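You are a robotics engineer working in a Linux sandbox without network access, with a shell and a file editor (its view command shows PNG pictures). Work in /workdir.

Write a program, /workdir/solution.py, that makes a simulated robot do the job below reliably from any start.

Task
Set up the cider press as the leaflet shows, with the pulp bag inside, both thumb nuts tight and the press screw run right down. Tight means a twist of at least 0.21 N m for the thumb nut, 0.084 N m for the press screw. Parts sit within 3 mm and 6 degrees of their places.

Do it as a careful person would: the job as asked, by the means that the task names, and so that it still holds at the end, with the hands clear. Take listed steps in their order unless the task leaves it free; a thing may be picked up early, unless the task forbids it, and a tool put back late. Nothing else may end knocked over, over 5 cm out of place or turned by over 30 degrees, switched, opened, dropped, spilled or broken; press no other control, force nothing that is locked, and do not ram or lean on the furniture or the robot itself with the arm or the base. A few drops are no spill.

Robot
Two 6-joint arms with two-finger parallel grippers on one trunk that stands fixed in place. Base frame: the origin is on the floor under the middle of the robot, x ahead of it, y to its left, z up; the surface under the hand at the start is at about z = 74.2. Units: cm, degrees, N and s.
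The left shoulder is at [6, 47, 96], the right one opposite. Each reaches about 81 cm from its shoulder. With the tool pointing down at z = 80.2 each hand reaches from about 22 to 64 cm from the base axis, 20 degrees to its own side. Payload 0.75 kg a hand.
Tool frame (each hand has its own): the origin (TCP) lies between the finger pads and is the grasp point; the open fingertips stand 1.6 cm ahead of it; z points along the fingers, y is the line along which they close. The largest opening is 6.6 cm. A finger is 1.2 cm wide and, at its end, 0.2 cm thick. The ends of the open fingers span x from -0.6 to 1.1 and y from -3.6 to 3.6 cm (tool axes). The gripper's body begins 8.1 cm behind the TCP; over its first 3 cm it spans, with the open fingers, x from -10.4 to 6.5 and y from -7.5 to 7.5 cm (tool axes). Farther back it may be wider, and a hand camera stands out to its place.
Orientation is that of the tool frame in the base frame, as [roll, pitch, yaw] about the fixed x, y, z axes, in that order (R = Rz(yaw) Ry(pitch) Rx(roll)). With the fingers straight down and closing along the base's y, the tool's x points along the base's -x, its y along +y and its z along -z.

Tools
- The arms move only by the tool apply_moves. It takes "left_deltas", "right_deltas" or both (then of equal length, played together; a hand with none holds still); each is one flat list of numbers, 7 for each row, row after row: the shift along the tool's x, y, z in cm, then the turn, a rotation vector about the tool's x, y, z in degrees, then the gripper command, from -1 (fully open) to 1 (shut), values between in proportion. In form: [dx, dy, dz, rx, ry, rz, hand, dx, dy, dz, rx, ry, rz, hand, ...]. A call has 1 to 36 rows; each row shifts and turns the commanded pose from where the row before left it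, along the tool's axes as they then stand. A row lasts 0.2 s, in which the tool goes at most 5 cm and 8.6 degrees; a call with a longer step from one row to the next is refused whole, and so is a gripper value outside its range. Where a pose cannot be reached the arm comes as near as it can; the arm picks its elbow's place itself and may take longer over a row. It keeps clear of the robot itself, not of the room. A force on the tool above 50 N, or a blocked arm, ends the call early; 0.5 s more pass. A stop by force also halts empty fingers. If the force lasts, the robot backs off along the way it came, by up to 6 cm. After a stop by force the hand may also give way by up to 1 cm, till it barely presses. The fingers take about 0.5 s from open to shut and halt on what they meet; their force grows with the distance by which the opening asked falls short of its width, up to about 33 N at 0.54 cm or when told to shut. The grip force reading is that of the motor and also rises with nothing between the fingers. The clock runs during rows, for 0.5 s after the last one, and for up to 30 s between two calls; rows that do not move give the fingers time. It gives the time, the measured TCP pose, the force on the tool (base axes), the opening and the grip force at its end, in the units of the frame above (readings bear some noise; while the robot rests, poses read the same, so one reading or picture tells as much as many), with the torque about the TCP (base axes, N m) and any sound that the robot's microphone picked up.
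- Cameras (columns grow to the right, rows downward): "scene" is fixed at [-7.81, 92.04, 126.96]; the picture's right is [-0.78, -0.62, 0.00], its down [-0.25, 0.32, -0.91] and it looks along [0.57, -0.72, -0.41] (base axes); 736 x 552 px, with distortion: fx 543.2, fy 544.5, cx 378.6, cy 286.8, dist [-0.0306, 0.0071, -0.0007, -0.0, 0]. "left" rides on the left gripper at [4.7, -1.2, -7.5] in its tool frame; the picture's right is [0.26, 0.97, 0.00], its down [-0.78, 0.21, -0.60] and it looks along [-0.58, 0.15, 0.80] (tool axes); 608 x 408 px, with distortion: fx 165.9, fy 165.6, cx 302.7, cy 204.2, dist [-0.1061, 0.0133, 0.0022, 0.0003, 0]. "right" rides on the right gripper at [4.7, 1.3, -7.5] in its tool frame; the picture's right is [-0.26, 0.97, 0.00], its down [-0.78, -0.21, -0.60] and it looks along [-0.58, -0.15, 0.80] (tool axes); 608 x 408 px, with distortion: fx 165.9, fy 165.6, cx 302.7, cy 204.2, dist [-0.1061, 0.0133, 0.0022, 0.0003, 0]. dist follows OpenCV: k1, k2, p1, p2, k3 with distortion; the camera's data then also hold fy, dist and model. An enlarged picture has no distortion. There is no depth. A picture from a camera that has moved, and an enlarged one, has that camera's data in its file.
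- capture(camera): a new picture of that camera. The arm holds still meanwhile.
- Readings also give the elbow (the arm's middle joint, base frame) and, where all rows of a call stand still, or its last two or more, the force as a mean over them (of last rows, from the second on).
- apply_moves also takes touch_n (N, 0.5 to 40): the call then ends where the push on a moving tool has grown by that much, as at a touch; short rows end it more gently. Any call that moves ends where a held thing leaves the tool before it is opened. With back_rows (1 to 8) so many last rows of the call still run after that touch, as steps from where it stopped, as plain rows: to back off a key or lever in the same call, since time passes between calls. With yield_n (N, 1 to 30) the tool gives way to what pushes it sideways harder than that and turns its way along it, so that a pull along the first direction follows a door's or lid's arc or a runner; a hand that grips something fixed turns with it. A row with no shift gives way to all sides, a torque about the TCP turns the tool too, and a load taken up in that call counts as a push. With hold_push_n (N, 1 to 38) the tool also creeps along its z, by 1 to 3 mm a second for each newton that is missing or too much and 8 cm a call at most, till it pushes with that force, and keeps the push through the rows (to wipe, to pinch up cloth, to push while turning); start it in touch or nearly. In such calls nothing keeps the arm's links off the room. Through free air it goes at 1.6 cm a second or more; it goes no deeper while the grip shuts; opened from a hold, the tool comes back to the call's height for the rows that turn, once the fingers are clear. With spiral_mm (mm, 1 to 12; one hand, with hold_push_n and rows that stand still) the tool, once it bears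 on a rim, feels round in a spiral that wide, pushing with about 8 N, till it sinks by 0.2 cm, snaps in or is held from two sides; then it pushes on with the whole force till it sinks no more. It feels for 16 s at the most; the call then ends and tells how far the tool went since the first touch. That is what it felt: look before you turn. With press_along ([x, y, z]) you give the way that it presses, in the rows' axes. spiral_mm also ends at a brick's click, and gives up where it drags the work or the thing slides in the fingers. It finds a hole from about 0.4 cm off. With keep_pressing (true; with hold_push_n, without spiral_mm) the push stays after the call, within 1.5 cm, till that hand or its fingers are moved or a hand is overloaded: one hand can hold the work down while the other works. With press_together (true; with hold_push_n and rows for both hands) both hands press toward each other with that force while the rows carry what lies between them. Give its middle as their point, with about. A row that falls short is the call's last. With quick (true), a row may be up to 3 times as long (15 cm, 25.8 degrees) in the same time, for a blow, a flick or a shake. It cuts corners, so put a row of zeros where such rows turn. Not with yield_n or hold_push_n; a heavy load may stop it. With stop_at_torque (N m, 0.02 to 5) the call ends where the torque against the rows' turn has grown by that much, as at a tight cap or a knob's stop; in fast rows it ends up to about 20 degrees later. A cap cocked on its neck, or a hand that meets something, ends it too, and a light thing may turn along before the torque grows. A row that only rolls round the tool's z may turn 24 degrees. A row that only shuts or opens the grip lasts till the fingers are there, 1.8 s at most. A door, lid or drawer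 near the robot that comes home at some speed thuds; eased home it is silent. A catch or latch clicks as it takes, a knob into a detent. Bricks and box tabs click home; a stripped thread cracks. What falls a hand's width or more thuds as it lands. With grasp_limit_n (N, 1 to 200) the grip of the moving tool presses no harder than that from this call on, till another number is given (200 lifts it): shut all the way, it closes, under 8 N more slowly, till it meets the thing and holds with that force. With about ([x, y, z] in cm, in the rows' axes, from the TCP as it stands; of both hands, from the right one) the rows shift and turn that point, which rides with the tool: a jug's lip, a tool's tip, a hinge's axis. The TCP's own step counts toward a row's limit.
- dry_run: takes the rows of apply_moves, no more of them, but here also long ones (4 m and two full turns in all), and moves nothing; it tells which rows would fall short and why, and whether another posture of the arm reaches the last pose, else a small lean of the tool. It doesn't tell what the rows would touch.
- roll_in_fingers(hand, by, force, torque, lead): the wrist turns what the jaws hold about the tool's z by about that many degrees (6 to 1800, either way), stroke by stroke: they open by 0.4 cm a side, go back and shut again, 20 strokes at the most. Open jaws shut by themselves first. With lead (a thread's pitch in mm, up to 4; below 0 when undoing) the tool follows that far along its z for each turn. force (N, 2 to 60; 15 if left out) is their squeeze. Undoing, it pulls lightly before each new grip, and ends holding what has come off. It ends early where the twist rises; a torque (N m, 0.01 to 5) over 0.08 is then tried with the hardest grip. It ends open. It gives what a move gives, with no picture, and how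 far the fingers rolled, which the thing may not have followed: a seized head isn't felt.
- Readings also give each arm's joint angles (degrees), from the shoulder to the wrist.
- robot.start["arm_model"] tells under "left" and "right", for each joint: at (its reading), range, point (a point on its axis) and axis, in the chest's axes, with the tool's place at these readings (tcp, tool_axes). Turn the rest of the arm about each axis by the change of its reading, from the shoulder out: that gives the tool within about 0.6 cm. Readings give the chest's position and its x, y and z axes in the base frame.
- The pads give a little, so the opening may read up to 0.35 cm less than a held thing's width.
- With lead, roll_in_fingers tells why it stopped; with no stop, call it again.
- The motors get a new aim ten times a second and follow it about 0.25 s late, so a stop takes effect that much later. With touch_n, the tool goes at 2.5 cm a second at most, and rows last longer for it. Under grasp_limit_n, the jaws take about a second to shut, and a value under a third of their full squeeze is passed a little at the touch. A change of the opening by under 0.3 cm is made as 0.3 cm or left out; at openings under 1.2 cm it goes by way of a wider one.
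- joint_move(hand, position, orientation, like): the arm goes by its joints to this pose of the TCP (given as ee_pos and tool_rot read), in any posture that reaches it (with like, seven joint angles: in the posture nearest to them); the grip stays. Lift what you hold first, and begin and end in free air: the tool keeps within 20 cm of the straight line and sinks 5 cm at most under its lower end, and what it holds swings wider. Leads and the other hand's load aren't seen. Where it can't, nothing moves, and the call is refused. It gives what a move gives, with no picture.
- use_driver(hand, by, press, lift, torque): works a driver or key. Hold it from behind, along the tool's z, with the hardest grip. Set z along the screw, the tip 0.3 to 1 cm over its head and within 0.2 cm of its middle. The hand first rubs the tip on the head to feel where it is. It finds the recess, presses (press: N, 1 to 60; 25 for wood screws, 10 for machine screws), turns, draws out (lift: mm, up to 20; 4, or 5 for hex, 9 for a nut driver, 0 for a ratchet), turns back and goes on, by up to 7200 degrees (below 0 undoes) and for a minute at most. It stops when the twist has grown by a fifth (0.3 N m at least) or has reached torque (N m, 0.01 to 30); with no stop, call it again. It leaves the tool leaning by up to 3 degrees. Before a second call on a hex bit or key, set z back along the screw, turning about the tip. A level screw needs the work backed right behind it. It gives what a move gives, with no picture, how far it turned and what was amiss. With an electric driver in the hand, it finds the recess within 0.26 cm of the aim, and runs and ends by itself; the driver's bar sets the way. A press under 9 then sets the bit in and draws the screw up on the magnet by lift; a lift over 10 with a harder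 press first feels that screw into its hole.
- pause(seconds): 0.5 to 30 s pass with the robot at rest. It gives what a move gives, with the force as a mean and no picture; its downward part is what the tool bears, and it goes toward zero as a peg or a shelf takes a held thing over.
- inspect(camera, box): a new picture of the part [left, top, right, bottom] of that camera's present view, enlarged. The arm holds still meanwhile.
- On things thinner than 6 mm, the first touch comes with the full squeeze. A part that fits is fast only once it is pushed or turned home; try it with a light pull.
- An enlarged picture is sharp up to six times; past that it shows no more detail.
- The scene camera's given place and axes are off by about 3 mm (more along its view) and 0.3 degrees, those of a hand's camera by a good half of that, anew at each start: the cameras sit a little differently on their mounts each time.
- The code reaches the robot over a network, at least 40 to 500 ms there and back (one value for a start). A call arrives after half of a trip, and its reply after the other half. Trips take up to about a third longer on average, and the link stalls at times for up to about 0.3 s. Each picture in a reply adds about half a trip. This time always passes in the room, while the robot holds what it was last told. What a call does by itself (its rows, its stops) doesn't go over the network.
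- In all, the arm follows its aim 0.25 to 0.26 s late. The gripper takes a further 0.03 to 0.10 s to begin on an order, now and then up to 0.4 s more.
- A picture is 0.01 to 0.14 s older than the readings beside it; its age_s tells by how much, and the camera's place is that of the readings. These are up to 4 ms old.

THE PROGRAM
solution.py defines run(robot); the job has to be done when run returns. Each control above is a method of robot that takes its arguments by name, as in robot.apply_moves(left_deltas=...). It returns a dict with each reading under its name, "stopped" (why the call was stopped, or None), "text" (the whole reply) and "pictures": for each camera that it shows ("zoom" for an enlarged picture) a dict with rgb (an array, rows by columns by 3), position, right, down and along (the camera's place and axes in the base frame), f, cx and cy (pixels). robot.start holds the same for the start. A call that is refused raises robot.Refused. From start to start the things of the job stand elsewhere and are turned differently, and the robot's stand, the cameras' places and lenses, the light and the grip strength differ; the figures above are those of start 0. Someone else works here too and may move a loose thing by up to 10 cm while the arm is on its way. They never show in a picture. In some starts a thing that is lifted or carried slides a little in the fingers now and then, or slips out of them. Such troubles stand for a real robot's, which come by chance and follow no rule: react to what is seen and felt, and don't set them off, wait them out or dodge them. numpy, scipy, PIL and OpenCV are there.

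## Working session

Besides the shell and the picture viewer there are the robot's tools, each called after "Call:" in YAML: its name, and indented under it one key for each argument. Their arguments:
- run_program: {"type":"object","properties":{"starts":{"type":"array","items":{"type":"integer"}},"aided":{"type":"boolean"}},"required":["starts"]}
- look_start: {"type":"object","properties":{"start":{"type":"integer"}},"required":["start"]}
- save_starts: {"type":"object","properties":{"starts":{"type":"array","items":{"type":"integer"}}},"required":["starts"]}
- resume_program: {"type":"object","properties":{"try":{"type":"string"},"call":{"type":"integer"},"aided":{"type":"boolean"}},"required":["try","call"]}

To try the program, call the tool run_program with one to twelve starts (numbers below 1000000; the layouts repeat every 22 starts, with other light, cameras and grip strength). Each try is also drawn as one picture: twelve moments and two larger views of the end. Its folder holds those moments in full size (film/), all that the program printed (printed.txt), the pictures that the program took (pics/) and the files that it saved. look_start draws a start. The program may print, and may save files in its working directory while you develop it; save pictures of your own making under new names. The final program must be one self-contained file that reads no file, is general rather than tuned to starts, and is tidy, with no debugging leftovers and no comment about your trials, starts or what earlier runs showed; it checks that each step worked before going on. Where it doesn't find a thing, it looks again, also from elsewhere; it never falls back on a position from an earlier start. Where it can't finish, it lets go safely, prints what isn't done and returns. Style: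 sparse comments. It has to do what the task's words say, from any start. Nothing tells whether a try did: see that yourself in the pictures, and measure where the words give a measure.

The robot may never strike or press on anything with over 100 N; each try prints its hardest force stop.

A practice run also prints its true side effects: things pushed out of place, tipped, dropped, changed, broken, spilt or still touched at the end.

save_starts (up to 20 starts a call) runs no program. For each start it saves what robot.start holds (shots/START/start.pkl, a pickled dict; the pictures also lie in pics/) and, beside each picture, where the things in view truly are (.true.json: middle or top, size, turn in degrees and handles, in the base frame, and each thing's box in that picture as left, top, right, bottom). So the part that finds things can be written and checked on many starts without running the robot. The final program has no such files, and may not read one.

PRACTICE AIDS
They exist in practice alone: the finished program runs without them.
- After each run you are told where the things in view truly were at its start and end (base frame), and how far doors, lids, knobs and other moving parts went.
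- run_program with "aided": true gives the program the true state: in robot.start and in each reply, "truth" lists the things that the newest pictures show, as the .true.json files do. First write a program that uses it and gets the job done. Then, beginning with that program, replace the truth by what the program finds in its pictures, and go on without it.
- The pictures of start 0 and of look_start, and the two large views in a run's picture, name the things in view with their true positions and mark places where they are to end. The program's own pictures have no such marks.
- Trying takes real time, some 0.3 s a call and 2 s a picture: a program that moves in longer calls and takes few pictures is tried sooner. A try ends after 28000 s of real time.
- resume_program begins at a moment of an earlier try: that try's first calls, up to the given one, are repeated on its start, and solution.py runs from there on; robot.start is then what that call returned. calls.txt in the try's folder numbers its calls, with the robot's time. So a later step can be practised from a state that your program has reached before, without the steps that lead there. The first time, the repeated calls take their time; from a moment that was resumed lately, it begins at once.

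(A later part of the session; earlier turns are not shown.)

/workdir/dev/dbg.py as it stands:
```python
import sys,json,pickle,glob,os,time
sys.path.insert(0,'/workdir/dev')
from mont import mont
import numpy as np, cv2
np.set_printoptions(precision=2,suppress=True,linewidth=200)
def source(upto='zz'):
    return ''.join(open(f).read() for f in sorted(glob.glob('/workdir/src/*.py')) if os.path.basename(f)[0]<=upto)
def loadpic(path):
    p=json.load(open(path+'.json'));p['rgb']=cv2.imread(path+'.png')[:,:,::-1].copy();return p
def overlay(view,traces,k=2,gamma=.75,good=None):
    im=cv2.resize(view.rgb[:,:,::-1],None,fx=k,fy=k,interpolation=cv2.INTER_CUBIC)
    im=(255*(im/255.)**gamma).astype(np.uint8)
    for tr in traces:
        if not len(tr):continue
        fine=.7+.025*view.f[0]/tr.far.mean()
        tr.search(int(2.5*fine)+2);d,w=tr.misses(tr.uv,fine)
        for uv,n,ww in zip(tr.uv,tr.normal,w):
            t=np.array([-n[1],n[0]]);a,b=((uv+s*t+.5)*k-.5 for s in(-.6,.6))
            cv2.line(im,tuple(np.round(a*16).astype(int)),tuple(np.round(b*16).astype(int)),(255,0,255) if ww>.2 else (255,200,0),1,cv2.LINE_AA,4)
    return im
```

```bash
cd /workdir; sed -n 245,455p src/i_hands.py
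```

```text
        _, share, belief.x, belief.P, part.start, _ = fits[0]
        return share

    def check_hold(self, arm, part, marks=(), points=None):
        """Looks at a held part, with the marks beside it; gives the degrees by which it has slid in the fingers."""
        T = part.local()
        part.doubt(IN_HAND * [1.2, 1, 1.4, 1 + 1.5 * (part is self.hoop), 1, 1])
        away = unit(part.point(z=part.level) - arm.camera()[:3, 3]) @ part.ground()[:3, :3]
        depths = [np.r_[0.45 * k * away, 0, 0, 0] for k in about(2 * (part in self.staves), 1)]
        view = arm.picture(part.body() if points is None else points, 14)
        shares = self.belief.best_fit(arm, view, [part, *marks], part.slot, depths, 1)
        if marks and max(map(shares.get, marks)) < 0.4:
            self.base.known = False
            raise Trouble("the base is not where it was")
        share = shares[part] if shares[part] >= SLIDES[part.name][0] else self.follow_slide(arm, part, marks)
        slid = norm(gap(T, part.local())[3:])
        if shares[part] < SLIDES[part.name][0]: log("slid", part.name, shares[part], share, gap(T, part.local()))
        if share < (0.55 if part is self.screw and slid > 20 else 0.4):
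            part.put(part.parent, T, SLID)
            raise Unseen(f"the {part.name} does not show in the {part.parent.side} hand")
        return slid

    def lower(self, arm, part, goal, depth, marks=(), push=0.4, foot=(0, 0, 0), roll=None, rim=0.0):
        """Lowers the held part to goal(), a seat this deep.

        A shallow seat that seems to be missed is compared with its rim, which is felt that far aside.
        The beam is held aside for a look at the posts, which it hides; it rocks if it meets one of them."""
        def hand(height, aside=0):
            return moved(goal() @ twist @ inv(part.local()), height * UP + aside)

        def sink(height, aside=0, **options):
            arm.glide(hand(height, aside), 0.5, free=False, **options)
            return (at(part.pose(), foot) - at(goal() @ twist, foot))[2]

        def look(doubt):
            self.base.doubt(doubt * JOGGED)
            return self.check_hold(arm, part, marks, np.r_[part.body(), part.body(goal())])

        def hover():
            self.travel(arm, arm.within(hand(depth + 2.0, 4.5 * spans * hand(0)[:3, 1])))

        spans = part is self.beam and depth > 0
        for _ in range(3):
            hold = inv(part.local())
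            merit, twist = self.best_turn(arm, part, goal(), hold, arm.held + 0.8, depth + 1.5, self.belief.arms, roll, 5 * bool(roll))
            log("goal", part.name, merit)
            if merit < -14:
                raise Trouble(f"the {part.name} sits badly in the {arm.side} hand")
            hover()
            if look(1) < 8:
                break
        mouth, stuck = depth - 0.45 if depth else np.inf, 0
        for attempt, aside in enumerate([0, 0, *circle(0.16, 4), *circle(0.3, 4) @ rz(45)]):
            self.close_in(arm, hand(depth + 1.1, aside), at(part.local(), foot), 0.3)
            look(0)
            self.close_in(arm, hand(depth + 0.4, aside), at(part.local(), foot), 0.08)
            short = sink(max(depth - 0.9, -push), aside)
            log("lower", part.name, attempt, short, depth, gap(arm.pose(), hand(short)), arm.force)
            if short < mouth and not (spans and look(0) > 3):
                if short > 1.2:
                    short = sink(0.6, touch_n=12)
                if short < (1.2 if spans else 1.8) and depth > 0.9 - push:
                    short = sink(-push)
                log("seated", part.name, short, gap(arm.pose(), hand(short)), arm.force)
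                if short < 0.6 or spans or stuck and (short < 3 or not depth):
                    return
                stuck += 1
            arm.glide(moved(arm.pose(), 3 * UP) if spans else hand(depth + 1.1), 1.0)
            if stuck > 1:
                break
            if spans:
                hover()
            elif rim and not attempt:
                aside = rim * arm.pose()[:3, 1]
                self.close_in(arm, hand(depth + 0.4, aside), at(part.local(), foot), 0.15)
                mouth = sink(depth - 0.9, aside) - 0.2
                log("rim", mouth + 0.2, arm.force)
                arm.glide(hand(depth + 1.1, aside), 1.0)
            elif rim and attempt < 4:
                mouth += 0.03
            look(1)
        raise Trouble(f"the {part.name} does not go in")

    def set_down(self, arm, part, spot):
        """Lays the part on the table; by touch, if it does not show in the hand. A spot where that fails is shunned."""
        goal, sure = moved(spot, self.table * UP), part.resting(spot)
        self.shunned.append(part.body(goal))
        try:
            self.check_hold(arm, part)
            self.lower(arm, part, lambda: goal, 0, push=0.25)
        except Unseen:
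            G, sure = inv(part.local()), False
            T = goal @ self.best_turn(arm, part, goal, G, arm.opening + 0.8)[1] @ G
            self.travel(arm, arm.within(moved(T, 9 * UP)))
            arm.glide(T, 0.5, free=False, touch_n=15)
        self.shunned.pop()
        self.let_go(arm, part, None, ON_TABLE)
        self.lay(part, spot)
        part.known = sure
        if sure:
            self.sight(arm, part, JOGGED)
        else:
            self.find_again(part)

    def apart(self, H, G):
        """The room between two hands that hold a part at H and G."""
        P = at(inv(H) @ G, self.left.shape(4))
        return min(solid.distance(P).min() + (solid not in BODY) for solid in BODY + OPEN_FINGERS)

    def passing(self, part):
        """The grips from which the left hand can take the part over."""
        holds = [like @ grip.pose(self.scale) for like in part.likes() for grip in GRIPS[part.name]]
        return [grip for grip in self.handles(part) if any(self.apart(grip.hold(self.scale), G) > 1.5 for G in holds)]

    def fits(self, part, grip):
        """Whether the grip touches the part with the pads alone."""
        return part.distance(at(grip.pose(self.scale), self.left.shape(grip.opening(self.scale) - 0.8)), np.eye(4)) > 0

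    def handles(self, part):
        return [grip for grip in HANDLES[part.name] if grip in GRIPS[part.name] or self.fits(part, grip)]

    def usable(self, arm, part):
        return [grip for grip in self.handles(part) if self.rate(arm, part, part.pose(), grip) > -6]

    def improvised(self, arm, part):
        """Grips for a part that lies awkwardly: the best of many random ones, and of small changes to those."""
        pinches, found = PINCHES[part.name], []
        draws = [(pinches[k % len(pinches)], RANDOM.uniform(-1, 1, 7)) for k in range(3000 // len(part.likes()) + 150)]
        for spread in (0.25, 0.15, 0.2, 0.1, 0.1, 0):
            for pinch, u in draws:
                grip = pinch_grip(pinch, u)
                if self.fits(part, grip):
                    found.append((self.rate(arm, part, part.pose(), grip) - grip.cost, grip, pinch, u))
            found = sorted((choice for choice in found if choice[0] > -100), key=lambda choice: -choice[0])
            if not found or found[0][0] > -4:
                break
            sigma = spread * np.r_[2, 2, 2, 0.3, 1, 1, 0]
            draws = [(pinch, np.clip(RANDOM.normal(u, sigma), -1, 1)) for _, _, pinch, u in found[:8] * 10]
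        log("improvised", arm.side, [round(float(f[0]), 1) for f in found[:5]], len(found))
        return [grip for score, grip, _, _ in found if score > max(min(found[0][0] - 2, -6), -12)]

    def meeting(self, part):
        """Where both hands have room to hold the part that is in the right one, its like turn and the left's grip."""
        left, right = self.left, self.right
        holds = [(min(self.apart(inv(part.local() @ like), grip.pose(self.scale)) - 2, 0), like, grip)
                 for grip in GRIPS[part.name] for like in part.likes()]
        edge, choices, best = self.inland(), [], (-30, None)
        for room, like, grip in sorted((hold for hold in holds if hold[0] > -1.7), key=lambda hold: -hold[0])[:4]:
            H, G = inv(part.local() @ like), grip.pose(self.scale)
            for lean, x, y, way in product((0, 15, 30, 50, 70, 90), (25, 30, 35), (-3, 3), (75, 100)):
                R = rz(way) @ turn([0, lean, 0]) @ rz(-heading(H[:3, 2]))
                T = frame(R, [x, y, self.table + 30] - R @ G[:3, 3])
                spare = min(room, left.spare(T @ G @ shift(z=-6)) - 4, right.spare(T @ H @ shift(z=-7)))
                swing = angle(part.pose()[:3, :3] @ like[:3, 2], T[:3, 2])
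                choices.append((10 * spare - swing / 30 + 0.2 * min(edge[cells(T[:3, 3])] - 12, 0), T, like, grip, H, G))
        for merit, T, like, grip, H, G in sorted(choices, key=lambda choice: -choice[0]):
            if merit > best[0]:
                merit += self.merit(right, T @ H, [left]) + self.merit(left, T @ G, [right, part])
                best = max(best, (merit, (T, like, grip)), key=lambda choice: choice[0])
        if best[1] is None:
            raise Trouble(f"the {part.name} cannot be handed over")
        return best[1]

    def hand_over(self, part):
        """The right hand holds the part at a place between the arms, and the left grips it there unless it has slid."""
        left, right = self.left, self.right
        place, like, grip = self.meeting(part)
        part.relabel(like)
        G, left.grip = grip.pose(self.scale), 1 - grip.opening(self.scale) / 3.3
        self.park(left, 16 if part.name in ("stave", "screw") else 35)
        self.travel(right, place @ inv(part.local()))
        self.travel(left, part.pose() @ G @ shift(z=-5.5))
        part.doubt(IN_HAND * 1.7)
        for back in (2.6, 0):
            if self.check_hold(left, part) > 10:
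                left.glide(left.within(left.pose() @ shift(z=-3)))
                return
            T = part.pose() @ G @ shift(z=-back)
            self.close_in(left, T, tolerance=0.3 if back else 0.12, way=UP if T[2, 2] < -0.8 else -T[:3, 2])
        self.attach(left, part, grip)
        right.fingers(right.held + 2.2)
        right.glide(right.pose() @ shift(z=-7))
        self.travel(right, max((moved(right.pose(), [0, -10, z]) for z in (0, 4, 8)), key=lambda T: min(self.clearance(right, T), 3)))

    def places(self, part, lie, user, reach, barred):
        """Turns and shifts that take the part, lying thus, to free places within this much of the user's reach."""
        others = np.concatenate([p.body() for p in self.belief.known if p is not part] + self.shunned[-2:])
        edge = self.inland()
        room = np.minimum(np.minimum(distances(others) - 2.2, barred - 2.5), edge - 2) - 2 * (not part.resting(lie))
        grid, away, choices, found = np.mgrid[24:70, -55:65, 0:1].reshape(3, -1).T, distances(part.body()), [], []
        spare = np.array([user.stretch(p + (self.table + 3) * UP) for p in grid])
        for a in range(0, 360, 360 if lie[2, 2] ** 2 > 0.999 and not part.period else 30):
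            T = frame(rz(heading(part.pose()[:3, 0]) + a))
            T = moved(T, -flat(part.body(T @ lie).mean(0)))
            under = cells(grid[:, None] + part.body(T @ lie))
            least = room[under].min(1)
            cost = away[under].max(1) - 3 * np.minimum(least, 2.5) - 1.2 * np.minimum(spare, 4) - edge[under].min(1).clip(0, 9)
            good = (least >= 0) & (spare > 1 - reach) & (spare < 30)
            choices += [(c, a % 180 if lie[2, 2] > 0.999 else a, p, T) for c, p in zip(cost[good], grid[good])]
        for _, a, p, T in sorted(choices, key=lambda choice: choice[0]):
            if len(found) < 40 and all(a != b or norm(p - q) > 2.5 + len(found) // 20 * 4 for b, q in found):
                found.append((a, p))
                yield moved(T, p)

    def steepest(self, part, rest, grip):
        """The pose of the hand, as near to straight down as can be, that has this grip on the resting part."""
        return min((rest @ like @ grip.hold(self.scale) for like in part.likes()), key=lambda E: E[2, 2])

    def ways_down(self, part, rest, movers, most):
        """Poses from which the part comes to this rest, with who can hold it so: the rest itself, then tipped ones."""
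        yield rest, {arm: [grip for grip in grips if self.steepest(part, rest, grip)[2, 2] < -0.34] for arm, grips in movers.items()}
```

```bash
cd /workdir; cat src/j_job.py
```

```text
# ---------------------------------------------------------------- the job

BASKET_TOP = POCKET_FLOOR + STAVE_LENGTH + 0.23
BAG_LEVEL, PLATE_LEVEL, ENTRY = 2.6, 12.55, 0.6
# For a seated part: the share of its edges that shows, and how far it may seem aside, proud and askew.
SEATS = {"stave": (0.7, 0.4, 0.4, 4), "hoop": (0.75, 0.17, 0.25, 2.2), "bag": (0.4, 0.8, 0.9, 6),
         "plate": (0.6, 0.17, 0.35, 4.5), "beam": (0.8, 0.3, 0.3, 2)}
NUT_TORQUE, SCREW_TORQUE = 0.21, 0.084


class Job(Hands):
    def __init__(self, robot):
        super().__init__(robot)
        self.failures, self.basket, self.hooped, self.friction = dict.fromkeys(self.staves, 0), [], False, 0.03

    def lack(self, T):
        """Centimetres by which the left arm falls short of the work on a base at T."""
        points = [*circle(5.33, 10, RING_TOP + STAVE_LENGTH + 1), (-POST, 0, STUD_TOP + 3), (POST, 0, STUD_TOP + 3),
                  (0, 0, POST_TOP + 2.8 + SCREW_LENGTH)]
        return -min(map(self.left.stretch, at(T, np.array(points) * self.scale)))

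    def make_room(self):
        """Moves the nuts out of the middle of the table and draws the base there."""
        for nut in sorted(self.nuts, key=lambda nut: -nut.point()[1]) * 2:
            move = nut.point()[1] < 32 and (self.spot_for(nut, self.left, GRIPS["nut"], distances(right_of(34)))
                                            or self.spot_for(nut, self.left, HANDLES["nut"][:3]))
            if move:
                self.shift_part(*move)
        self.tow(self.lack)
        apart = distances(self.base.body()) - 5
        for nut in self.nuts:
            move = apart[cells(nut.point())] < 3 and self.spot_for(nut, self.left, GRIPS["nut"], apart)
            if move:
                self.shift_part(*move)

    def tap(self, point):
        """Presses on a point with the shut fingers."""
        left = self.left
        left.fingers(0)
        poses = [frame(left.aimed(point, tilt, 0, roll), point) @ shift(-0.2, 0, -1.65) for tilt in (0, 15) for roll in about(90, 30)]
        T = max(poses, key=lambda T: self.merit(left, moved(T, 2 * UP)))
        self.travel(left, moved(T, 2.5 * UP))
        self.close_in(left, moved(T, 0.8 * UP), tolerance=0.15)
        left.glide(moved(T, -2 * UP), 0.5, free=False, touch_n=12)
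        log("tap", (left.pose() - T)[2, 3], left.force)
        left.glide(left.within(moved(T, 4 * UP)), 1.5)
        left.fingers(4)

    def centre(self, part, seat, beyond):
        """Pinches the plate to the middle of its seat, or pushes the hoop there with one pad that goes this far on."""
        left, off = self.left, flat(part.point() - self.place(seat)[:3, 3])
        way, opening = -unit(off), GRIPS[part.name][0].width * self.scale + 1.3
        holds = [frame(rz(heading(way) + a)) @ grip.pose(self.scale) for grip in GRIPS[part.name] for a in (-90, 90)]
        G = max((G for G in holds if G[:3, 3] @ way < 1),
                key=lambda G: self.merit(left, moved(G, self.place(seat)[:3, 3]), [part, *self.staves], opening) - 3 * G[2, 2])
        left.grip = 1 - opening / 3.3
        self.travel(left, moved(G, self.place(seat)[:3, 3] + off + 4 * UP))
        self.sight(left, part, JOGGED)
        T, off = moved(G, self.place(seat)[:3, 3]), off * (part is self.hoop)
        self.close_in(left, moved(T, off + 2.2 * UP), tolerance=0.2)
        self.close_in(left, moved(T, off + 0.1 * UP), (0, 0, 1), 0.08)
        if part is self.plate:
            left.fingers(0, 10)
            log("pinched", left.opening, gap(left.pose(), T))
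            left.fingers(opening)
        else:
            self.shove(moved(T, (0.7 + (left.opening - opening) / 2 + beyond) * way), way)
        left.glide(left.within(moved(left.pose(), 4 * UP)), 1.5)

    def shove(self, T, way):
        """Brings the pads to T against what resists them on this way, and backs off."""
        left, lead = self.left, np.zeros(3)
        for _ in range(9):
            left.glide(moved(T, lead), 0.3, free=False)
            miss = flat(at(T, UP) - at(left.pose(), UP))
            log("centre", miss, lead, left.force, left.opening)
            lead += miss + 0.1 * unit(miss)
            if miss @ way < 0.04 or norm(lead) > 2.2:
                break
        left.glide(moved(T, -0.6 * way), 0.5, free=False)

    def misfit(self, part, seat):
        """How far the part is beside its seat and above it, and by how many degrees it is askew."""
        T = inv(self.base.pose()) @ part.pose()
        likes = part.likes(2 * (not part.period or part is self.screw))
        d = min((gap(self.base.sized(seat), T @ like) for like in likes), key=lambda d: norm(d[3:]))
        return np.array([norm(d[:2]), abs(d[2]), norm(d[3:])])

    def at_seat(self, part, seat):
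        return part.known and part.parent not in self.belief.arms and (self.misfit(part, seat) < (1, 1.3, 11)).all()

    def measure(self, part, seat):
        """Finds how a part lies that was left at its seat; hoop and plate seem a little far off, and the hoop may ride high."""
        left, base, left_at, loose = self.left, self.base, part.pose(), part in (self.hoop, self.plate)
        rides = ((0.3, 0.4, 4), (0.8, 0.7, 8), (1.7, 0.4, 20)) * (part is self.hoop)
        guesses = [0] + [np.r_[aside * bearing(a) + rise * UP, tilt * bearing(a + 90)]
                         for aside, rise, tilt in rides for a in range(0, 360, 45)]
        for from_afar in (False, True)[loose:]:
            part.put(base, base.sized(seat), ASKEW if loose else 1.5 * SEATED)
            if from_afar:
                self.travel(left, self.viewpoint(left, part))
            view = left.picture(base.body(), 5) if loose else left.picture(part.body(), 30)
            share = self.belief.best_fit(left, view, [part, base], part.slot, guesses)[part]
            likeness = Sight(left, view).likeness(left, [part])
            if loose:
                part.start = moved(part.start, 0.08 * unit(flat(at(inv(base.pose()), view.T[:3, 3]))))
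            log("check_seat", part.name, int(from_afar), share, likeness, self.misfit(part, seat))
            if share > SEATS[part.name][0] and likeness > 0.05:
                return
        part.known = False
        self.find_again(part, [left_at])

    def settle(self, part, seat, tops):
        """Checks the part in its seat, presses it home on the highest of its tops and centres it; the hand gives a little."""
        limits, lead = np.array(SEATS[part.name][1:]), np.zeros(3)
        for attempt in range(7):
            self.measure(part, seat)
            _, proud, askew = misfit = self.misfit(part, seat)
            if (misfit < limits * (1 + np.array([0.1, 0.25, 0.25]) * max(attempt - 2, 0))).all():
                if part.parent is not self.base:
                    part.put(self.base, self.base.sized(seat), SEATED)
                return
            if not self.at_seat(part, seat):
                break
            if part in (self.hoop, self.plate) and (proud < limits[1] and askew < limits[2] or askew > 6 and attempt % 2):
                way = unit(flat(self.place(seat)[:3, 3] - part.point()))
                lead = (0.18 + 0.8 * max(lead @ way, 0)) * way
                self.centre(part, seat, norm(lead) + 0.3 * (askew > 6))
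            else:
                self.tap(max((part.point(*top) for top in tops), key=lambda p: p[2]))
        raise Trouble(f"the {part.name} is not in its seat")

    def mount(self, part, seat, mouth, tops, marks=(), push=0.4, fall=0.0):
        """Takes the part to its seat on the base, which it enters at the height of the mouth; it may slide the last way alone."""
        if not self.at_seat(part, seat):
            goal, depth = seat @ shift(z=fall), (mouth - seat[2, 3] - fall) * self.scale
            self.fetch(part, self.place(goal), depth + 1.5)
            self.bound = {part: [seat]}
            self.lower(self.left, part, lambda: self.place(goal), depth, [self.base, *marks], push)
            off = flat(self.place(seat)[:3, 3] - part.point())
            if part is self.plate and 0.07 < norm(off) < 0.4:
                self.close_in(self.left, moved(self.left.pose(), off + 0.05 * UP), part.local()[:3, 3], 0.07)
            self.let_go(self.left, part, self.base, 4 * SEATED)
        self.settle(part, seat, tops)

    def seat_stave(self, stave, pocket):
        self.mount(stave, pocket @ shift(z=POCKET_FLOOR), RING_TOP, [(0, 0, 0), (0, 0, STAVE_LENGTH)])

    def fit_stave(self, pocket):
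        """Takes a stray stave before those in the rack, and those from the right; one that has proved hard comes last."""
        stave = min(self.failures, key=lambda s: (s not in self.left.load() + self.right.load(), self.failures[s] // 2,
                                                  s.parent is self.rack, round(s.start[0, 3] / 2) * self.rack.pose()[1, 0]))
        try:
            self.seat_stave(stave, pocket)
        except Trouble as trouble:
            self.failures[stave] += not isinstance(trouble, Dropped) and stave.parent is not self.base
            raise
        del self.failures[stave]
        self.basket.append(stave)

    def fit_hoop(self):
        """A hoop that had to go back to the table may have drawn a stave out, so the staves are checked again then."""
        if self.hooped and self.hoop.point()[2] < self.table + 3:
            for stave, pocket in zip(self.basket, POCKETS):
                self.seat_stave(stave, pocket)
        self.hooped = True
        self.mount(self.hoop, shift(z=BASKET_TOP - HOOP_HEIGHT), BASKET_TOP, circle(5.6, 12, HOOP_HEIGHT), (), 0.08, 1.1)

    def fill(self, part, level, tops, push):
        """Puts a part into the basket, and checks that the hoop has stayed in its place."""
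        self.mount(part, shift(z=level), BASKET_TOP, tops, [self.hoop], push)
        self.fit_hoop()

    def tighten(self, torque):
        """Turns on by degrees with the hardest grip; tells whether the part bears the torque, with some to spare."""
        left, wanted, felt = self.left, 1.3 * torque + 0.04 + self.friction, [0]
        left.fingers(0)
        while min(felt[-2:]) < wanted and len(felt) < (30 if max(felt) > torque else 10) and left.command[5] < 171:
            left.roll(left.command[5] + np.clip((wanted - left.torque) / 0.06, 0.6, 2))
            log("probe", left.command[5] - left.q[5], left.q[5], left.torque)
            felt.append(left.torque)
        left.roll(left.q[5] + left.play[5])
        return min(felt[-2:]) >= wanted or np.median(felt[-9:]) > 1.15 * torque + 0.02 + self.friction

    def take_again(self, part, lowest):
        """Grips a part on its thread anew, with the wrist turned back."""
        left, grip = self.left, GRIPS[part.name][0]
        G, left.grip = grip.pose(self.scale), 1 - grip.opening(self.scale) / 3.3
        part.relabel(self.best_turn(left, part, part.pose(), G, grip.opening(self.scale), roll=-150)[1])
        if norm((part.pose() @ G - left.pose())[:3, 3]) > 4:
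            self.travel(left, moved(part.pose() @ G, 2.5 * UP))
        else:
            left.roll(left.joints_for(part.pose() @ G)[5])
            self.friction += 0.3 * (abs(left.torque) - self.friction)
        self.sight(left, part, JOGGED, [self.beam])
        log("height", part.local()[:3, 3] / self.scale, self.friction)
        try:
            self.close_in(left, moved(part.pose() @ G, max(lowest * self.scale - part.local()[2, 3], 0) * UP), tolerance=0.1)
            self.shut_on(left, part, grip.width)
        except Trouble:
            part.known = False
            raise
        left.glide(moved(left.pose(), -0.15 * UP), 1.0, free=False)

    def leave_on_thread(self, part, x, T):
        left, T = self.left, inv(self.base.pose()) @ T
        sigma = [0.04, 0.04, 0.2, 0.5, 0.5, 8 * (part.period > 0)]
        part.put(self.base, frame(rz(heading(T[:3, 0])), [x * self.scale, 0, T[2, 3]]), sigma)
        left.fingers(GRIPS[part.name][0].opening(self.scale))
        left.glide(left.within(moved(left.pose(), 2.4 * UP)), 1.5)

    def straighten(self, part):
        """Brings the hand in line with a part that has slid in it, under a light squeeze."""
        left, T = self.left, part.pose()
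        left.fingers(0, 6)
        left.glide(min((T @ like @ GRIPS[part.name][0].pose(self.scale) for like in part.likes()), key=left.off), 1.0, free=False)
        part.put(left, inv(left.pose()) @ T, IN_HAND)

    def stroke(self):
        """Turns the wrist to its end under a light squeeze; tells whether the part has bound on the way."""
        return self.left.roll(155, 12, stop_at_torque=0.12, grasp_limit_n=16) or self.left.torque > 0.12

    def start_nut(self, nut, seat):
        self.lower(self.left, nut, lambda: self.place(seat), ENTRY, [self.base, self.beam], 0.3, roll=-150, rim=0.9)
        if angle(self.left.pose()[:3, 2], -UP) > 3:
            self.leave_on_thread(nut, seat[0, 3], nut.pose())

    def start_screw(self, screw, seat):
        """Sets the screw's tip in the bush and turns it, until a light pull shows that the thread has caught."""
        left, tip = self.left, -SCREW_LENGTH * self.scale * UP
        for aside in [0, 0, *circle(0.25, 4)]:
            self.lower(left, screw, lambda: moved(self.place(seat), ENTRY * UP + aside), 0, [self.base, self.beam], 0.9, tip, -150)
            if angle(left.pose()[:3, 2], -UP) > 3:
                self.straighten(screw)
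            if self.stroke():
                log("bound at start", left.q[5], left.torque)
                left.roll(-165, 12)
            left.fingers(0)
            T = left.pose()
            left.glide(moved(T, UP), 0.5, free=False)
            log("tug", (left.pose() - T)[2, 3], left.force, screw.point()[2] - self.place(seat)[2, 3], left.opening)
            if (left.pose() - T)[2, 3] < 0.2 - 0.06 * left.force[2]:
                left.glide(T, 0.5, free=False)
                return self.leave_on_thread(screw, 0, screw.pose())
        raise Trouble("the screw does not catch")

    def run_down(self, part, start, x, mouth, lowest, torque):
        """Starts the part on its thread, at the height of the mouth, and turns it down until it bears the torque.

        A part that binds while it is still high is cocked, and is backed off."""
        left, base, seat = self.left, self.base, shift(x, 0, mouth - ENTRY)
        if not (part.known and part.parent not in self.belief.arms and (self.misfit(part, seat) < (0.7, 3, 8)).all()):
            self.fetch(part, self.place(seat))
            self.bound = {part: [seat @ frame(rz(a)) for a in range(0, part.period or 1, 20)]}
            self.park(self.right)
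            start(part, seat)
        part.put(base, inv(base.pose()) @ part.pose(), SEATED)
        binds = 0
        for count in range(30):
            if left.grip < 1:
                self.take_again(part, lowest)
            hold, high = inv(left.pose()) @ part.pose(), part.local()[2, 3] / self.scale > (lowest + seat[2, 3]) / 2 + 0.15
            stopped = self.stroke()
            log("stroke", part.name, count, stopped, high, left.q[5], left.torque, left.opening, left.force, left.pose()[:3, 3])
            if stopped and high and binds < 3:
                stopped, binds = False, binds + 1
                left.roll(-165, 12)
            tight = stopped and self.tighten(torque)
            self.leave_on_thread(part, x, left.pose() @ hold)
            if tight:
                self.sight(left, part, JOGGED, [self.beam])
                log("tight at", part.local()[2, 3] / self.scale - lowest)
                return
        raise Trouble(f"the {part.name} does not come tight")

    def steps(self):
        yield "finding the base", self.calibrate
        yield "finding the kit", self.find_kit
        yield "drawing the base within reach", self.make_room
        for k, pocket in enumerate(POCKETS):
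            yield f"stave {k + 1}", self.fit_stave, pocket
        yield "the hoop", self.fit_hoop
        yield "the pulp bag", self.fill, self.bag, BAG_LEVEL, [(0, 0, 11.87)], 0.15
        yield "the plate", self.fill, self.plate, PLATE_LEVEL, circle(1.5, 6, PLATE_HEIGHT), 0
        yield "the beam", self.mount, self.beam, shift(z=POST_TOP), STUD_TOP, circle(8, 2, BEAM_HEIGHT)
        for k, x in enumerate((POST, -POST)):
            yield f"thumb nut {k + 1}", self.run_down, self.nuts[k], self.start_nut, x, STUD_TOP, POST_TOP + BEAM_HEIGHT, NUT_TORQUE
        yield ("the press screw", self.run_down, self.screw, self.start_screw, 0, POST_TOP + 1.84 + SCREW_LENGTH,
               PLATE_LEVEL + PLATE_HEIGHT + SCREW_LENGTH, SCREW_TORQUE)
        yield "clearing the hands", self.free_hands

    def free_hands(self):
        """Lets go of what stands firm, draws both hands back and sets down what they carry."""
        arms = sorted(self.belief.arms, key=lambda arm: len(arm.load()))
        for arm in arms:
            if arm.grip == 1 and not arm.load():
                arm.fingers(arm.opening + 1.3)
        for arm in arms:
            try:
                if self.bag not in arm.load():
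                    self.park(arm)
            except Trouble:
                arm.glide(arm.within(moved(arm.pose() @ shift(z=-3), 6 * UP)), 1.5)
                self.park(arm)
        if self.back < np.inf and not self.base.known:
            self.find_again(self.base)
        for arm in arms:
            for part in arm.load():
                G = inv(part.local())
                grip = Grip(G[:3, 3] / self.scale, arm.held, lie=turn([0, 180, 0]) @ G[:3, :3].T)
                move = self.better_spot(part, {arm: [grip]})
                if move:
                    self.shift_part(*move)

    def recover(self):
        self.free_hands()
        if self.back < np.inf:
            self.travel(self.left, self.viewpoint(self.left, self.base))
            self.sight(self.left, self.base)
            for part in (self.rack, self.hoop, self.bag, self.plate, self.beam, *self.nuts, self.screw):
                if not part.known:
                    self.find_again(part)
            if self.aboard(self.base):
                self.tow(lambda T: self.lack(T) - 1)

    def persist(self, step, *arguments, tries=12):
        """Does a step, and after a mishap puts things right and begins it again; tells whether it is done."""
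        for attempt in range(tries):
            try:
                if attempt:
                    self.recover()
                step(*arguments)
                return True
            except Exception as mishap:
                log("MISHAP", mishap)
                print(f"{mishap}.")
        return False


def run(robot):
    job = Job(robot)
    steps = list(job.steps())
    while steps and job.persist(*steps[0][1:]):
        steps.pop(0)
    if steps:
        job.persist(job.free_hands, tries=1)
        print("Not done:", ", ".join(step[0] for step in steps))
    else:
        print("The press is set up.")
```

```bash
cd /workdir; sed -n 1,110p src/h_bench.py
```

```text
# ---------------------------------------------------------------- moving, looking and handling

ON_TABLE = np.array([0.7, 0.7, 0.2, 0.4, 0.4, 4.0])
IN_HAND = np.array([0.15, 0.06, 0.15, 1.0, 1.5, 1.0])
SLID = np.array([0.45, 0.15, 0.45, 3.5, 4.5, 3.5])
ANYHOW = np.array([0.5, 0.5, 0.4, 7.0, 7.0, 7.0])
NUDGED = np.array([0.5, 0.5, 0.03, 0.05, 0.05, 2.0])
STRAYED = np.array([0.5, 0.5, 0.3, 3.0, 3.0, 3.0])
JOGGED = np.array([0.08, 0.08, 0.05, 0.03, 0.03, 0.4])
SEATED = np.array([0.08, 0.08, 0.08, 0.4, 0.4, 1.0])
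ASKEW = np.array([0.25, 0.25, 0.3, 2.5, 2.5, 0.0])


def downward(p, tilt=0.0, way=0.0):
    return frame(rz(way) @ turn([0, 180 - tilt, 0]), p)


def standing(T):
    return frame(rz(heading(T[:3, 0])), flat(T[:3, 3]))


def about(limit, step):
    return sorted(range(-limit, limit + 1, step), key=abs)


def distances(P):
    chart = np.ones((100, 150), np.uint8)
    chart[cells(P)] = 0
    return cv2.distanceTransform(chart, cv2.DIST_L2, 5)


def right_of(y):
    return CHART[CHART[..., 1] < y]


class Bench:
    def __init__(self, robot):
        self.belief = belief = Belief(74.2)
        self.left, self.right = Arm(robot, belief, "left"), Arm(robot, belief, "right")
        self.base = Part(belief, "base", base_solids(), 4.4, 180)
        self.rack = Part(belief, "rack", rack_solids(), 2.0, 180)
        self.staves = [Part(belief, "stave", stave_solids(), STAVE_LENGTH, 180, two_ended=True) for _ in SLOTS]
        self.hoop = Part(belief, "hoop", hoop_solids(), HOOP_HEIGHT)
        self.bag = Part(belief, "bag", bag_solids(), 9.6, heavy=True)
        self.plate = Part(belief, "plate", plate_solids(), 0.8)
        self.beam = Part(belief, "beam", beam_solids(), BEAM_HEIGHT, 180)
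        self.nuts = [Part(belief, "nut", nut_solids(), NUT_HEIGHT, two_ended=True) for _ in range(2)]
        self.screw = Part(belief, "screw", screw_solids(), 1.3, 180)
        self.holder = Part(belief, "holder", holder_solids(), 3.73, 90)
        self.top, self.back, self.bound, self.shunned = None, np.inf, {}, []
        self.surveys = self.misses = self.heave = 0

    table = property(lambda self: self.belief.table)
    scale = property(lambda self: self.belief.scale)

    def other(self, arm):
        return self.left if arm is self.right else self.right

    def place(self, seat):
        return self.base.pose() @ self.base.sized(seat)

    def aboard(self, carrier):
        return [part for part in self.belief.known if part.parent is carrier]

    def clearance(self, arm, T, ignore=(), opening=None, sweep=(0,)):
        P, forearm = (np.concatenate([points + d for d in sweep]) for points in (at(T, arm.shape(opening)), arm.forearm(T)))
        things = [part for part in self.belief.known if part.parent is not arm] + [self.other(arm)]
        (x, y, z), P = P.T, np.r_[P, forearm[forearm[:, 2] < self.table + 26]]
        leaflet = np.maximum(self.back + 0.55 * (z - self.table) - x, 14 - y) + 1
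        deck, shoulders = np.maximum(x - 18.2, z - 83.4), np.hypot(x - 6, np.abs(y) - 47) - 8
        lost = [part.distance(P, self.place(seat)) for part, seats in self.bound.items() if not part.known for seat in seats[::2]]
        return min(np.min([z - self.table + 0.55, x - 3, leaflet, deck, shoulders]), *lost,
                   *(thing.distance(P) for thing in things if thing not in ignore))

    def merit(self, arm, T, ignore=(), opening=None):
        """0 for a pose with room to come and go, falling below -10 for one that is out of reach or touches something."""
        q = arm.joints_for(T)
        spare = arm.room(q)
        if spare < 0:
            return spare - 100
        clear = self.clearance(arm, T, ignore, opening, (0, 3 * UP, 8 * UP, -5 * T[:3, 2]))
        return 20 * min(clear - 0.5, 0) + min(clear - 2, 0) + min(spare - 20, 0) / 10 - abs(q[5]) / 150

    def way_up(self, arm, T):
        """The step, a centimetre high, by which the hand best rises from T; a load is kept well over the table."""
        def clear(way):
            brink = max(12 - self.inland()[cells(T[:3, 3] + 15 * way)], 0) if arm.load() and T[2, 3] < self.table + 12 else 0
            return min(self.clearance(arm, T, sweep=[k * way for k in (3, 6, 9, 13)]), 2.5) - norm(flat(way)) - 0.12 * brink

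        return UP if clear(UP) > 2 else max([UP, *(UP + circle(0.4, 8))], key=clear)

    def routes(self, arm, ends, like):
        """Ways up, across and down: first the direct ones, from the lowest on, then those that swerve."""
        (start, _, _), (T, _, _) = ends
        low, high = sorted((start[2, 3], T[2, 3]))
        for aside in (None, *circle(8, 6)):
            for level in (*np.arange(low, high - 3, 7), *(high + np.array([0, 4, 8, 12, 17, 23]))):
                A, B = (arm.within(moved(E, (level - E[2, 3]) * up)) if level > E[2, 3] else E for E, _, up in ends)
                path = [arm.q] + (arm.line(A) if norm(A[:3, 3] - start[:3, 3]) > 0.5 else [])
                q = arm.joints_for(B, like)
                if aside is not None:
                    middle = (path[-1] + q) / 2
                    path += arm.arc(arm.joints_for(arm.within(moved(arm.pose(middle), aside)), middle), path[-1])
                path += arm.arc(q, path[-1])
                path += arm.line(T, start=q) if norm(B[:3, 3] - T[:3, 3]) > 0.5 else []
                if all(np.abs(a - b).max() < 30 or a[4] * b[4] < 0 for a, b in zip(path, path[1:])):
                    yield 0.01 * max(level - high, 0) + 0.3 * (aside is not None), path
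```

```bash
cd /workdir; rm -f runs/047_*/ob/*.pkl; df -h . | tail -1; cat tmp/p4.py; cat dev/off.py; ls runs/048_start138/ | head -40; cat dev/ed.py
```

```text
/dev/vda        252G   35G   47G  43% /
import sys,re,glob; sys.path.insert(0,'/workdir/dev')
from off import *
J=load(glob.glob('runs/048_start138/cp_*_nut1.pkl')[0]); part=J.screw; arm=J.right
print(J.holder.distance(part.body()), part.pose(), J.holder.body().min(0), J.holder.body().max(0))
for g in J.passing(part):
    G=g.pose(J.scale); m,like=J.best_turn(arm,part,part.pose(),G,g.opening(J.scale),ignore=J.belief.arms)
    if m>-8:
        T=part.pose()@like@G@inv(g.hold(J.scale))
        print(np.round(g.point,1),'cost %.1f cant %.0f merit %.1f'%(g.cost,g.cant,m),'after %.2f'%J.holder.distance(part.body(T)))
import sys; sys.path.insert(0,'/workdir/dev')
from dbg import *
exec(source()+open('/workdir/dev/harness.py').read())
calls.txt
cp_0034_cal.pkl
cp_0115_kit.pkl
cp_0189_tow.pkl
cp_0234_s0.pkl
cp_0274_s1.pkl
cp_0312_s2.pkl
cp_0357_s3.pkl
cp_0394_s4.pkl
cp_0434_s5.pkl
cp_0471_s6.pkl
cp_0513_s7.pkl
cp_0551_s8.pkl
cp_0595_s9.pkl
cp_0647_hoop.pkl
cp_0675_bag.pkl
cp_0706_plate.pkl
cp_0731_beam.pkl
cp_0819_nut0.pkl
cp_0904_nut1.pkl
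cp_1020_screw.pkl
cp_1021_end.pkl
film
film.png
fs_0611.pkl
id_0079_bag.pkl
id_0087_bag.pkl
id_0114_holder.pkl
log.txt
moves.pkl
ob
pics
printed.txt
replies.txt
solution.py
sv_0051.pkl
def sub(f,*pairs):
    f='/workdir/src/'+f+'.py' if '/' not in f else f
    s=open(f).read()
    for a,b in pairs:
        assert s.count(a)==1,(f,s.count(a),a)
        s=s.replace(a,b)
    open(f,'w').write(s)
def span(f,a,b,new):
    f='/workdir/src/'+f+'.py' if '/' not in f else f
    s=open(f).read();i=s.index(a);j=s.index(b,i+1) if b else len(s)
    open(f,'w').write(s[:i]+new+s[j:])
```

```bash
cd /workdir; grep -h "pick .* screw" runs/04[5678]_*/log.txt | cut -c1-170 | head -60; grep -n "def distance" -A12 src/e_belief.py src/d_parts.py | head -60
```

```text
#1068 t2127 pick right screw [-3.1  0.  -0. ] tilt 8.888118473581752 cant 0.0 cost 1.9825000000000002 -2.6570445292870537
#1092 t2172 pick right screw [ 0.   0.  -3.4] tilt 5.444347419445897 cant 0.0 cost 0.10124999999999998 -1.7003195481781002
#1373 t2266 pick right screw [ 0.   0.  -3.4] tilt 0.33739802496812776 cant 0.0 cost 0.10124999999999998 -2.0423867263119138
#921 t1644 pick right screw [3.06 0.3  0.03] tilt 28.703194470702023 cant 0.0 cost 3.1825 -4.96594779474043
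#928 t1617 pick right screw [-3.06  0.3   0.03] tilt 25.564864263659107 cant 0.0 cost 3.1825 -3.0368358874488
#1041 t1834 pick right screw [ 0.   0.  -3.4] tilt 16.152475376710107 cant 0.0 cost 0.10124999999999998 -5.4166665391596
#976 t1866 pick right screw [ 0.   0.  -3.4] tilt 1.7218427204870785 cant 0.0 cost 0.10124999999999998 -1.450547936643925
#979 t1633 pick right screw [ 0.   0.  -3.4] tilt 0.657300679101766 cant 0.0 cost 0.10124999999999998 -1.281719186850925
#833 t1473 pick right screw [-3.1  0.  -0. ] tilt 27.07754766155516 cant 0.0 cost 3.1825 -1.4129914640185215
#1033 t1822 pick right screw [2.56 0.   0.  ] tilt 46.93165315932039 cant 9.363311485462523 cost 0.3896515643279751 -6.487544417128509
#1059 t1876 pick right screw [ 0.   0.  -3.4] tilt 0.8836047878847951 cant 0.0 cost 0.10124999999999998 -2.0628980954282214
#904 t1579 pick right screw [2.76 0.   0.  ] tilt 26.890660757749444 cant 5.320242577293017 cost 0.12579991591662865 -4.8531074197199695
#933 t1625 pick right screw [ 0.   0.  -3.4] tilt 12.02707019471104 cant 0.0 cost 0.10124999999999998 -1.9309448435334595
#1035 t2000 pick right screw [-3.06  0.3   0.03] tilt 24.672230254631543 cant 0.0 cost 3.1825 -2.0247340993350633
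#861 t1621 pick right screw [3.06 0.3  0.03] tilt 26.508164655678346 cant 0.0 cost 3.1825 -2.195174711622884
#996 t2068 pick right screw [ 0.   0.  -3.4] tilt 2.539687576040733 cant 0.0 cost 0.10124999999999998 -1.6612143501576229
#955 t1916 pick right screw [ 0.   0.  -3.4] tilt 1.3032302783425878 cant 0.0 cost 0.10124999999999998 -1.4660179368168544
#886 t1828 pick right screw [3.05 0.45 0.04] tilt 38.96873740357697 cant 0.0 cost 4.2225 -2.8077869113746114
#1112 t2059 pick right screw [-3.1  0.  -0. ] tilt 9.261975783974531 cant 0.0 cost 1.9825000000000002 -2.670129102784348
#1138 t2104 pick right screw [ 0.   0.  -3.4] tilt 1.5252699073510072 cant 0.0 cost 0.10124999999999998 -1.7984201222006222
#952 t1758 pick right screw [ 3.1  0.  -0. ] tilt 32.784081016141904 cant 0.0 cost 3.1825 -2.394455797548525
#973 t1796 pick right screw [3.05 0.45 0.04] tilt 38.52526424717736 cant 0.0 cost 4.2225 -1.889983439370376
#1085 t1991 pick right screw [ 0.   0.  -3.4] tilt 8.056483270023259 cant 0.0 cost 0.10124999999999998 -2.099079911427875
#917 t1612 pick right screw [ 0.   0.  -3.4] tilt 0.2755459198236904 cant 0.0 cost 0.10124999999999998 -2.0817901014333935
#918 t1679 pick left screw [3.05 0.41 0.04] tilt 39.5328802512625 cant 0.0 cost 3.7825 -2.6043550360290024
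#953 t1745 pick right screw [ 0.   0.  -3.4] tilt 4.230868453371594 cant 0.0 cost 0.10124999999999998 -2.1317466181015714
#943 t1705 pick right screw [-3.06  0.3   0.03] tilt 12.371423736681214 cant 0.0 cost 3.1825 -1.7307249038160837
#931 t1571 pick right screw [-3.06  0.3   0.03] tilt 30.00286390615758 cant 0.0 cost 3.1825 -4.80609612807652
#1007 t1989 pick right screw [ 0.   0.  -3.4] tilt 18.46399206556096 cant 0.0 cost 0.10124999999999998 -2.160374659441973
#1009 t2021 pick right screw [ 0.   0.  -3.4] tilt 4.122520366179844 cant 0.0 cost 0.10124999999999998 -1.4906001342571167
#922 t1655 pick right screw [ 0.   0.  -3.4] tilt 0.9496710316937789 cant 0.0 cost 0.10124999999999998 -1.2582609578137793
#905 t1634 pick right screw [-3.05  0.45  0.04] tilt 41.009472347204515 cant 28.000000000000004 cost 7.0225 -2.1777436180981624
#980 t1640 pick right screw [2.66 0.   0.  ] tilt 42.6440712903359 cant 26.21310619757436 cost 3.05389749566805 -5.602960435149454
#1007 t1720 pick right screw [ 0.   0.  -3.4] tilt 11.075391715203628 cant 0.0 cost 0.10124999999999998 -1.8412822334268364
#922 t1618 pick right screw [2.76 0.   0.  ] tilt 27.337093374971204 cant 5.320242577293017 cost 0.12579991591662865 -4.688066713025677
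#945 t1654 pick right screw [ 0.   0.  -3.4] tilt 5.616839970713401 cant 0.0 cost 0.10124999999999998 -2.7808916098405945
#1389 t2625 pick right screw [-3.06  0.3   0.03] tilt 24.07122853379425 cant 0.0 cost 3.1825 -1.95562145456103
#981 t1658 pick right screw [ 0.   0.  -3.4] tilt 3.0259923089707588 cant 0.0 cost 0.10124999999999998 -1.6458569200458615
#1010 t1793 pick right screw [ 0.   0.  -3.4] tilt 1.6671921410044694 cant 0.0 cost 0.10124999999999998 -1.5281711360884778
#902 t1565 pick right screw [3.05 0.41 0.04] tilt 28.84726141469019 cant 0.0 cost 3.7825 -2.995111982040571
#958 t1748 pick right screw [ 0.   0.  -3.4] tilt 8.583789777569036 cant 0.0 cost 0.10124999999999998 -1.5584037786571425
#925 t1609 pick right screw [3.05 0.41 0.04] tilt 29.23601703692115 cant 0.0 cost 3.7825 -2.2045085940015468
#862 t1613 pick right screw [ 0.   0.  -3.4] tilt 9.38357095303153 cant 0.0 cost 0.10124999999999998 -2.1346328909701624
src/e_belief.py:201:    def distance(self, P, T=None):
src/e_belief.py-202-        local = at(inv(self.pose() if T is None else T), P) / self.belief.scale
src/e_belief.py-203-        box = np.maximum(local - self.points.max(0), self.points.min(0) - local).max(1)
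src/e_belief.py-204-        near = local[box < 5]
src/e_belief.py-205-        return self.belief.scale * (min(solid.distance(near).min() for solid in self.solids) if len(near) else box.min())
```

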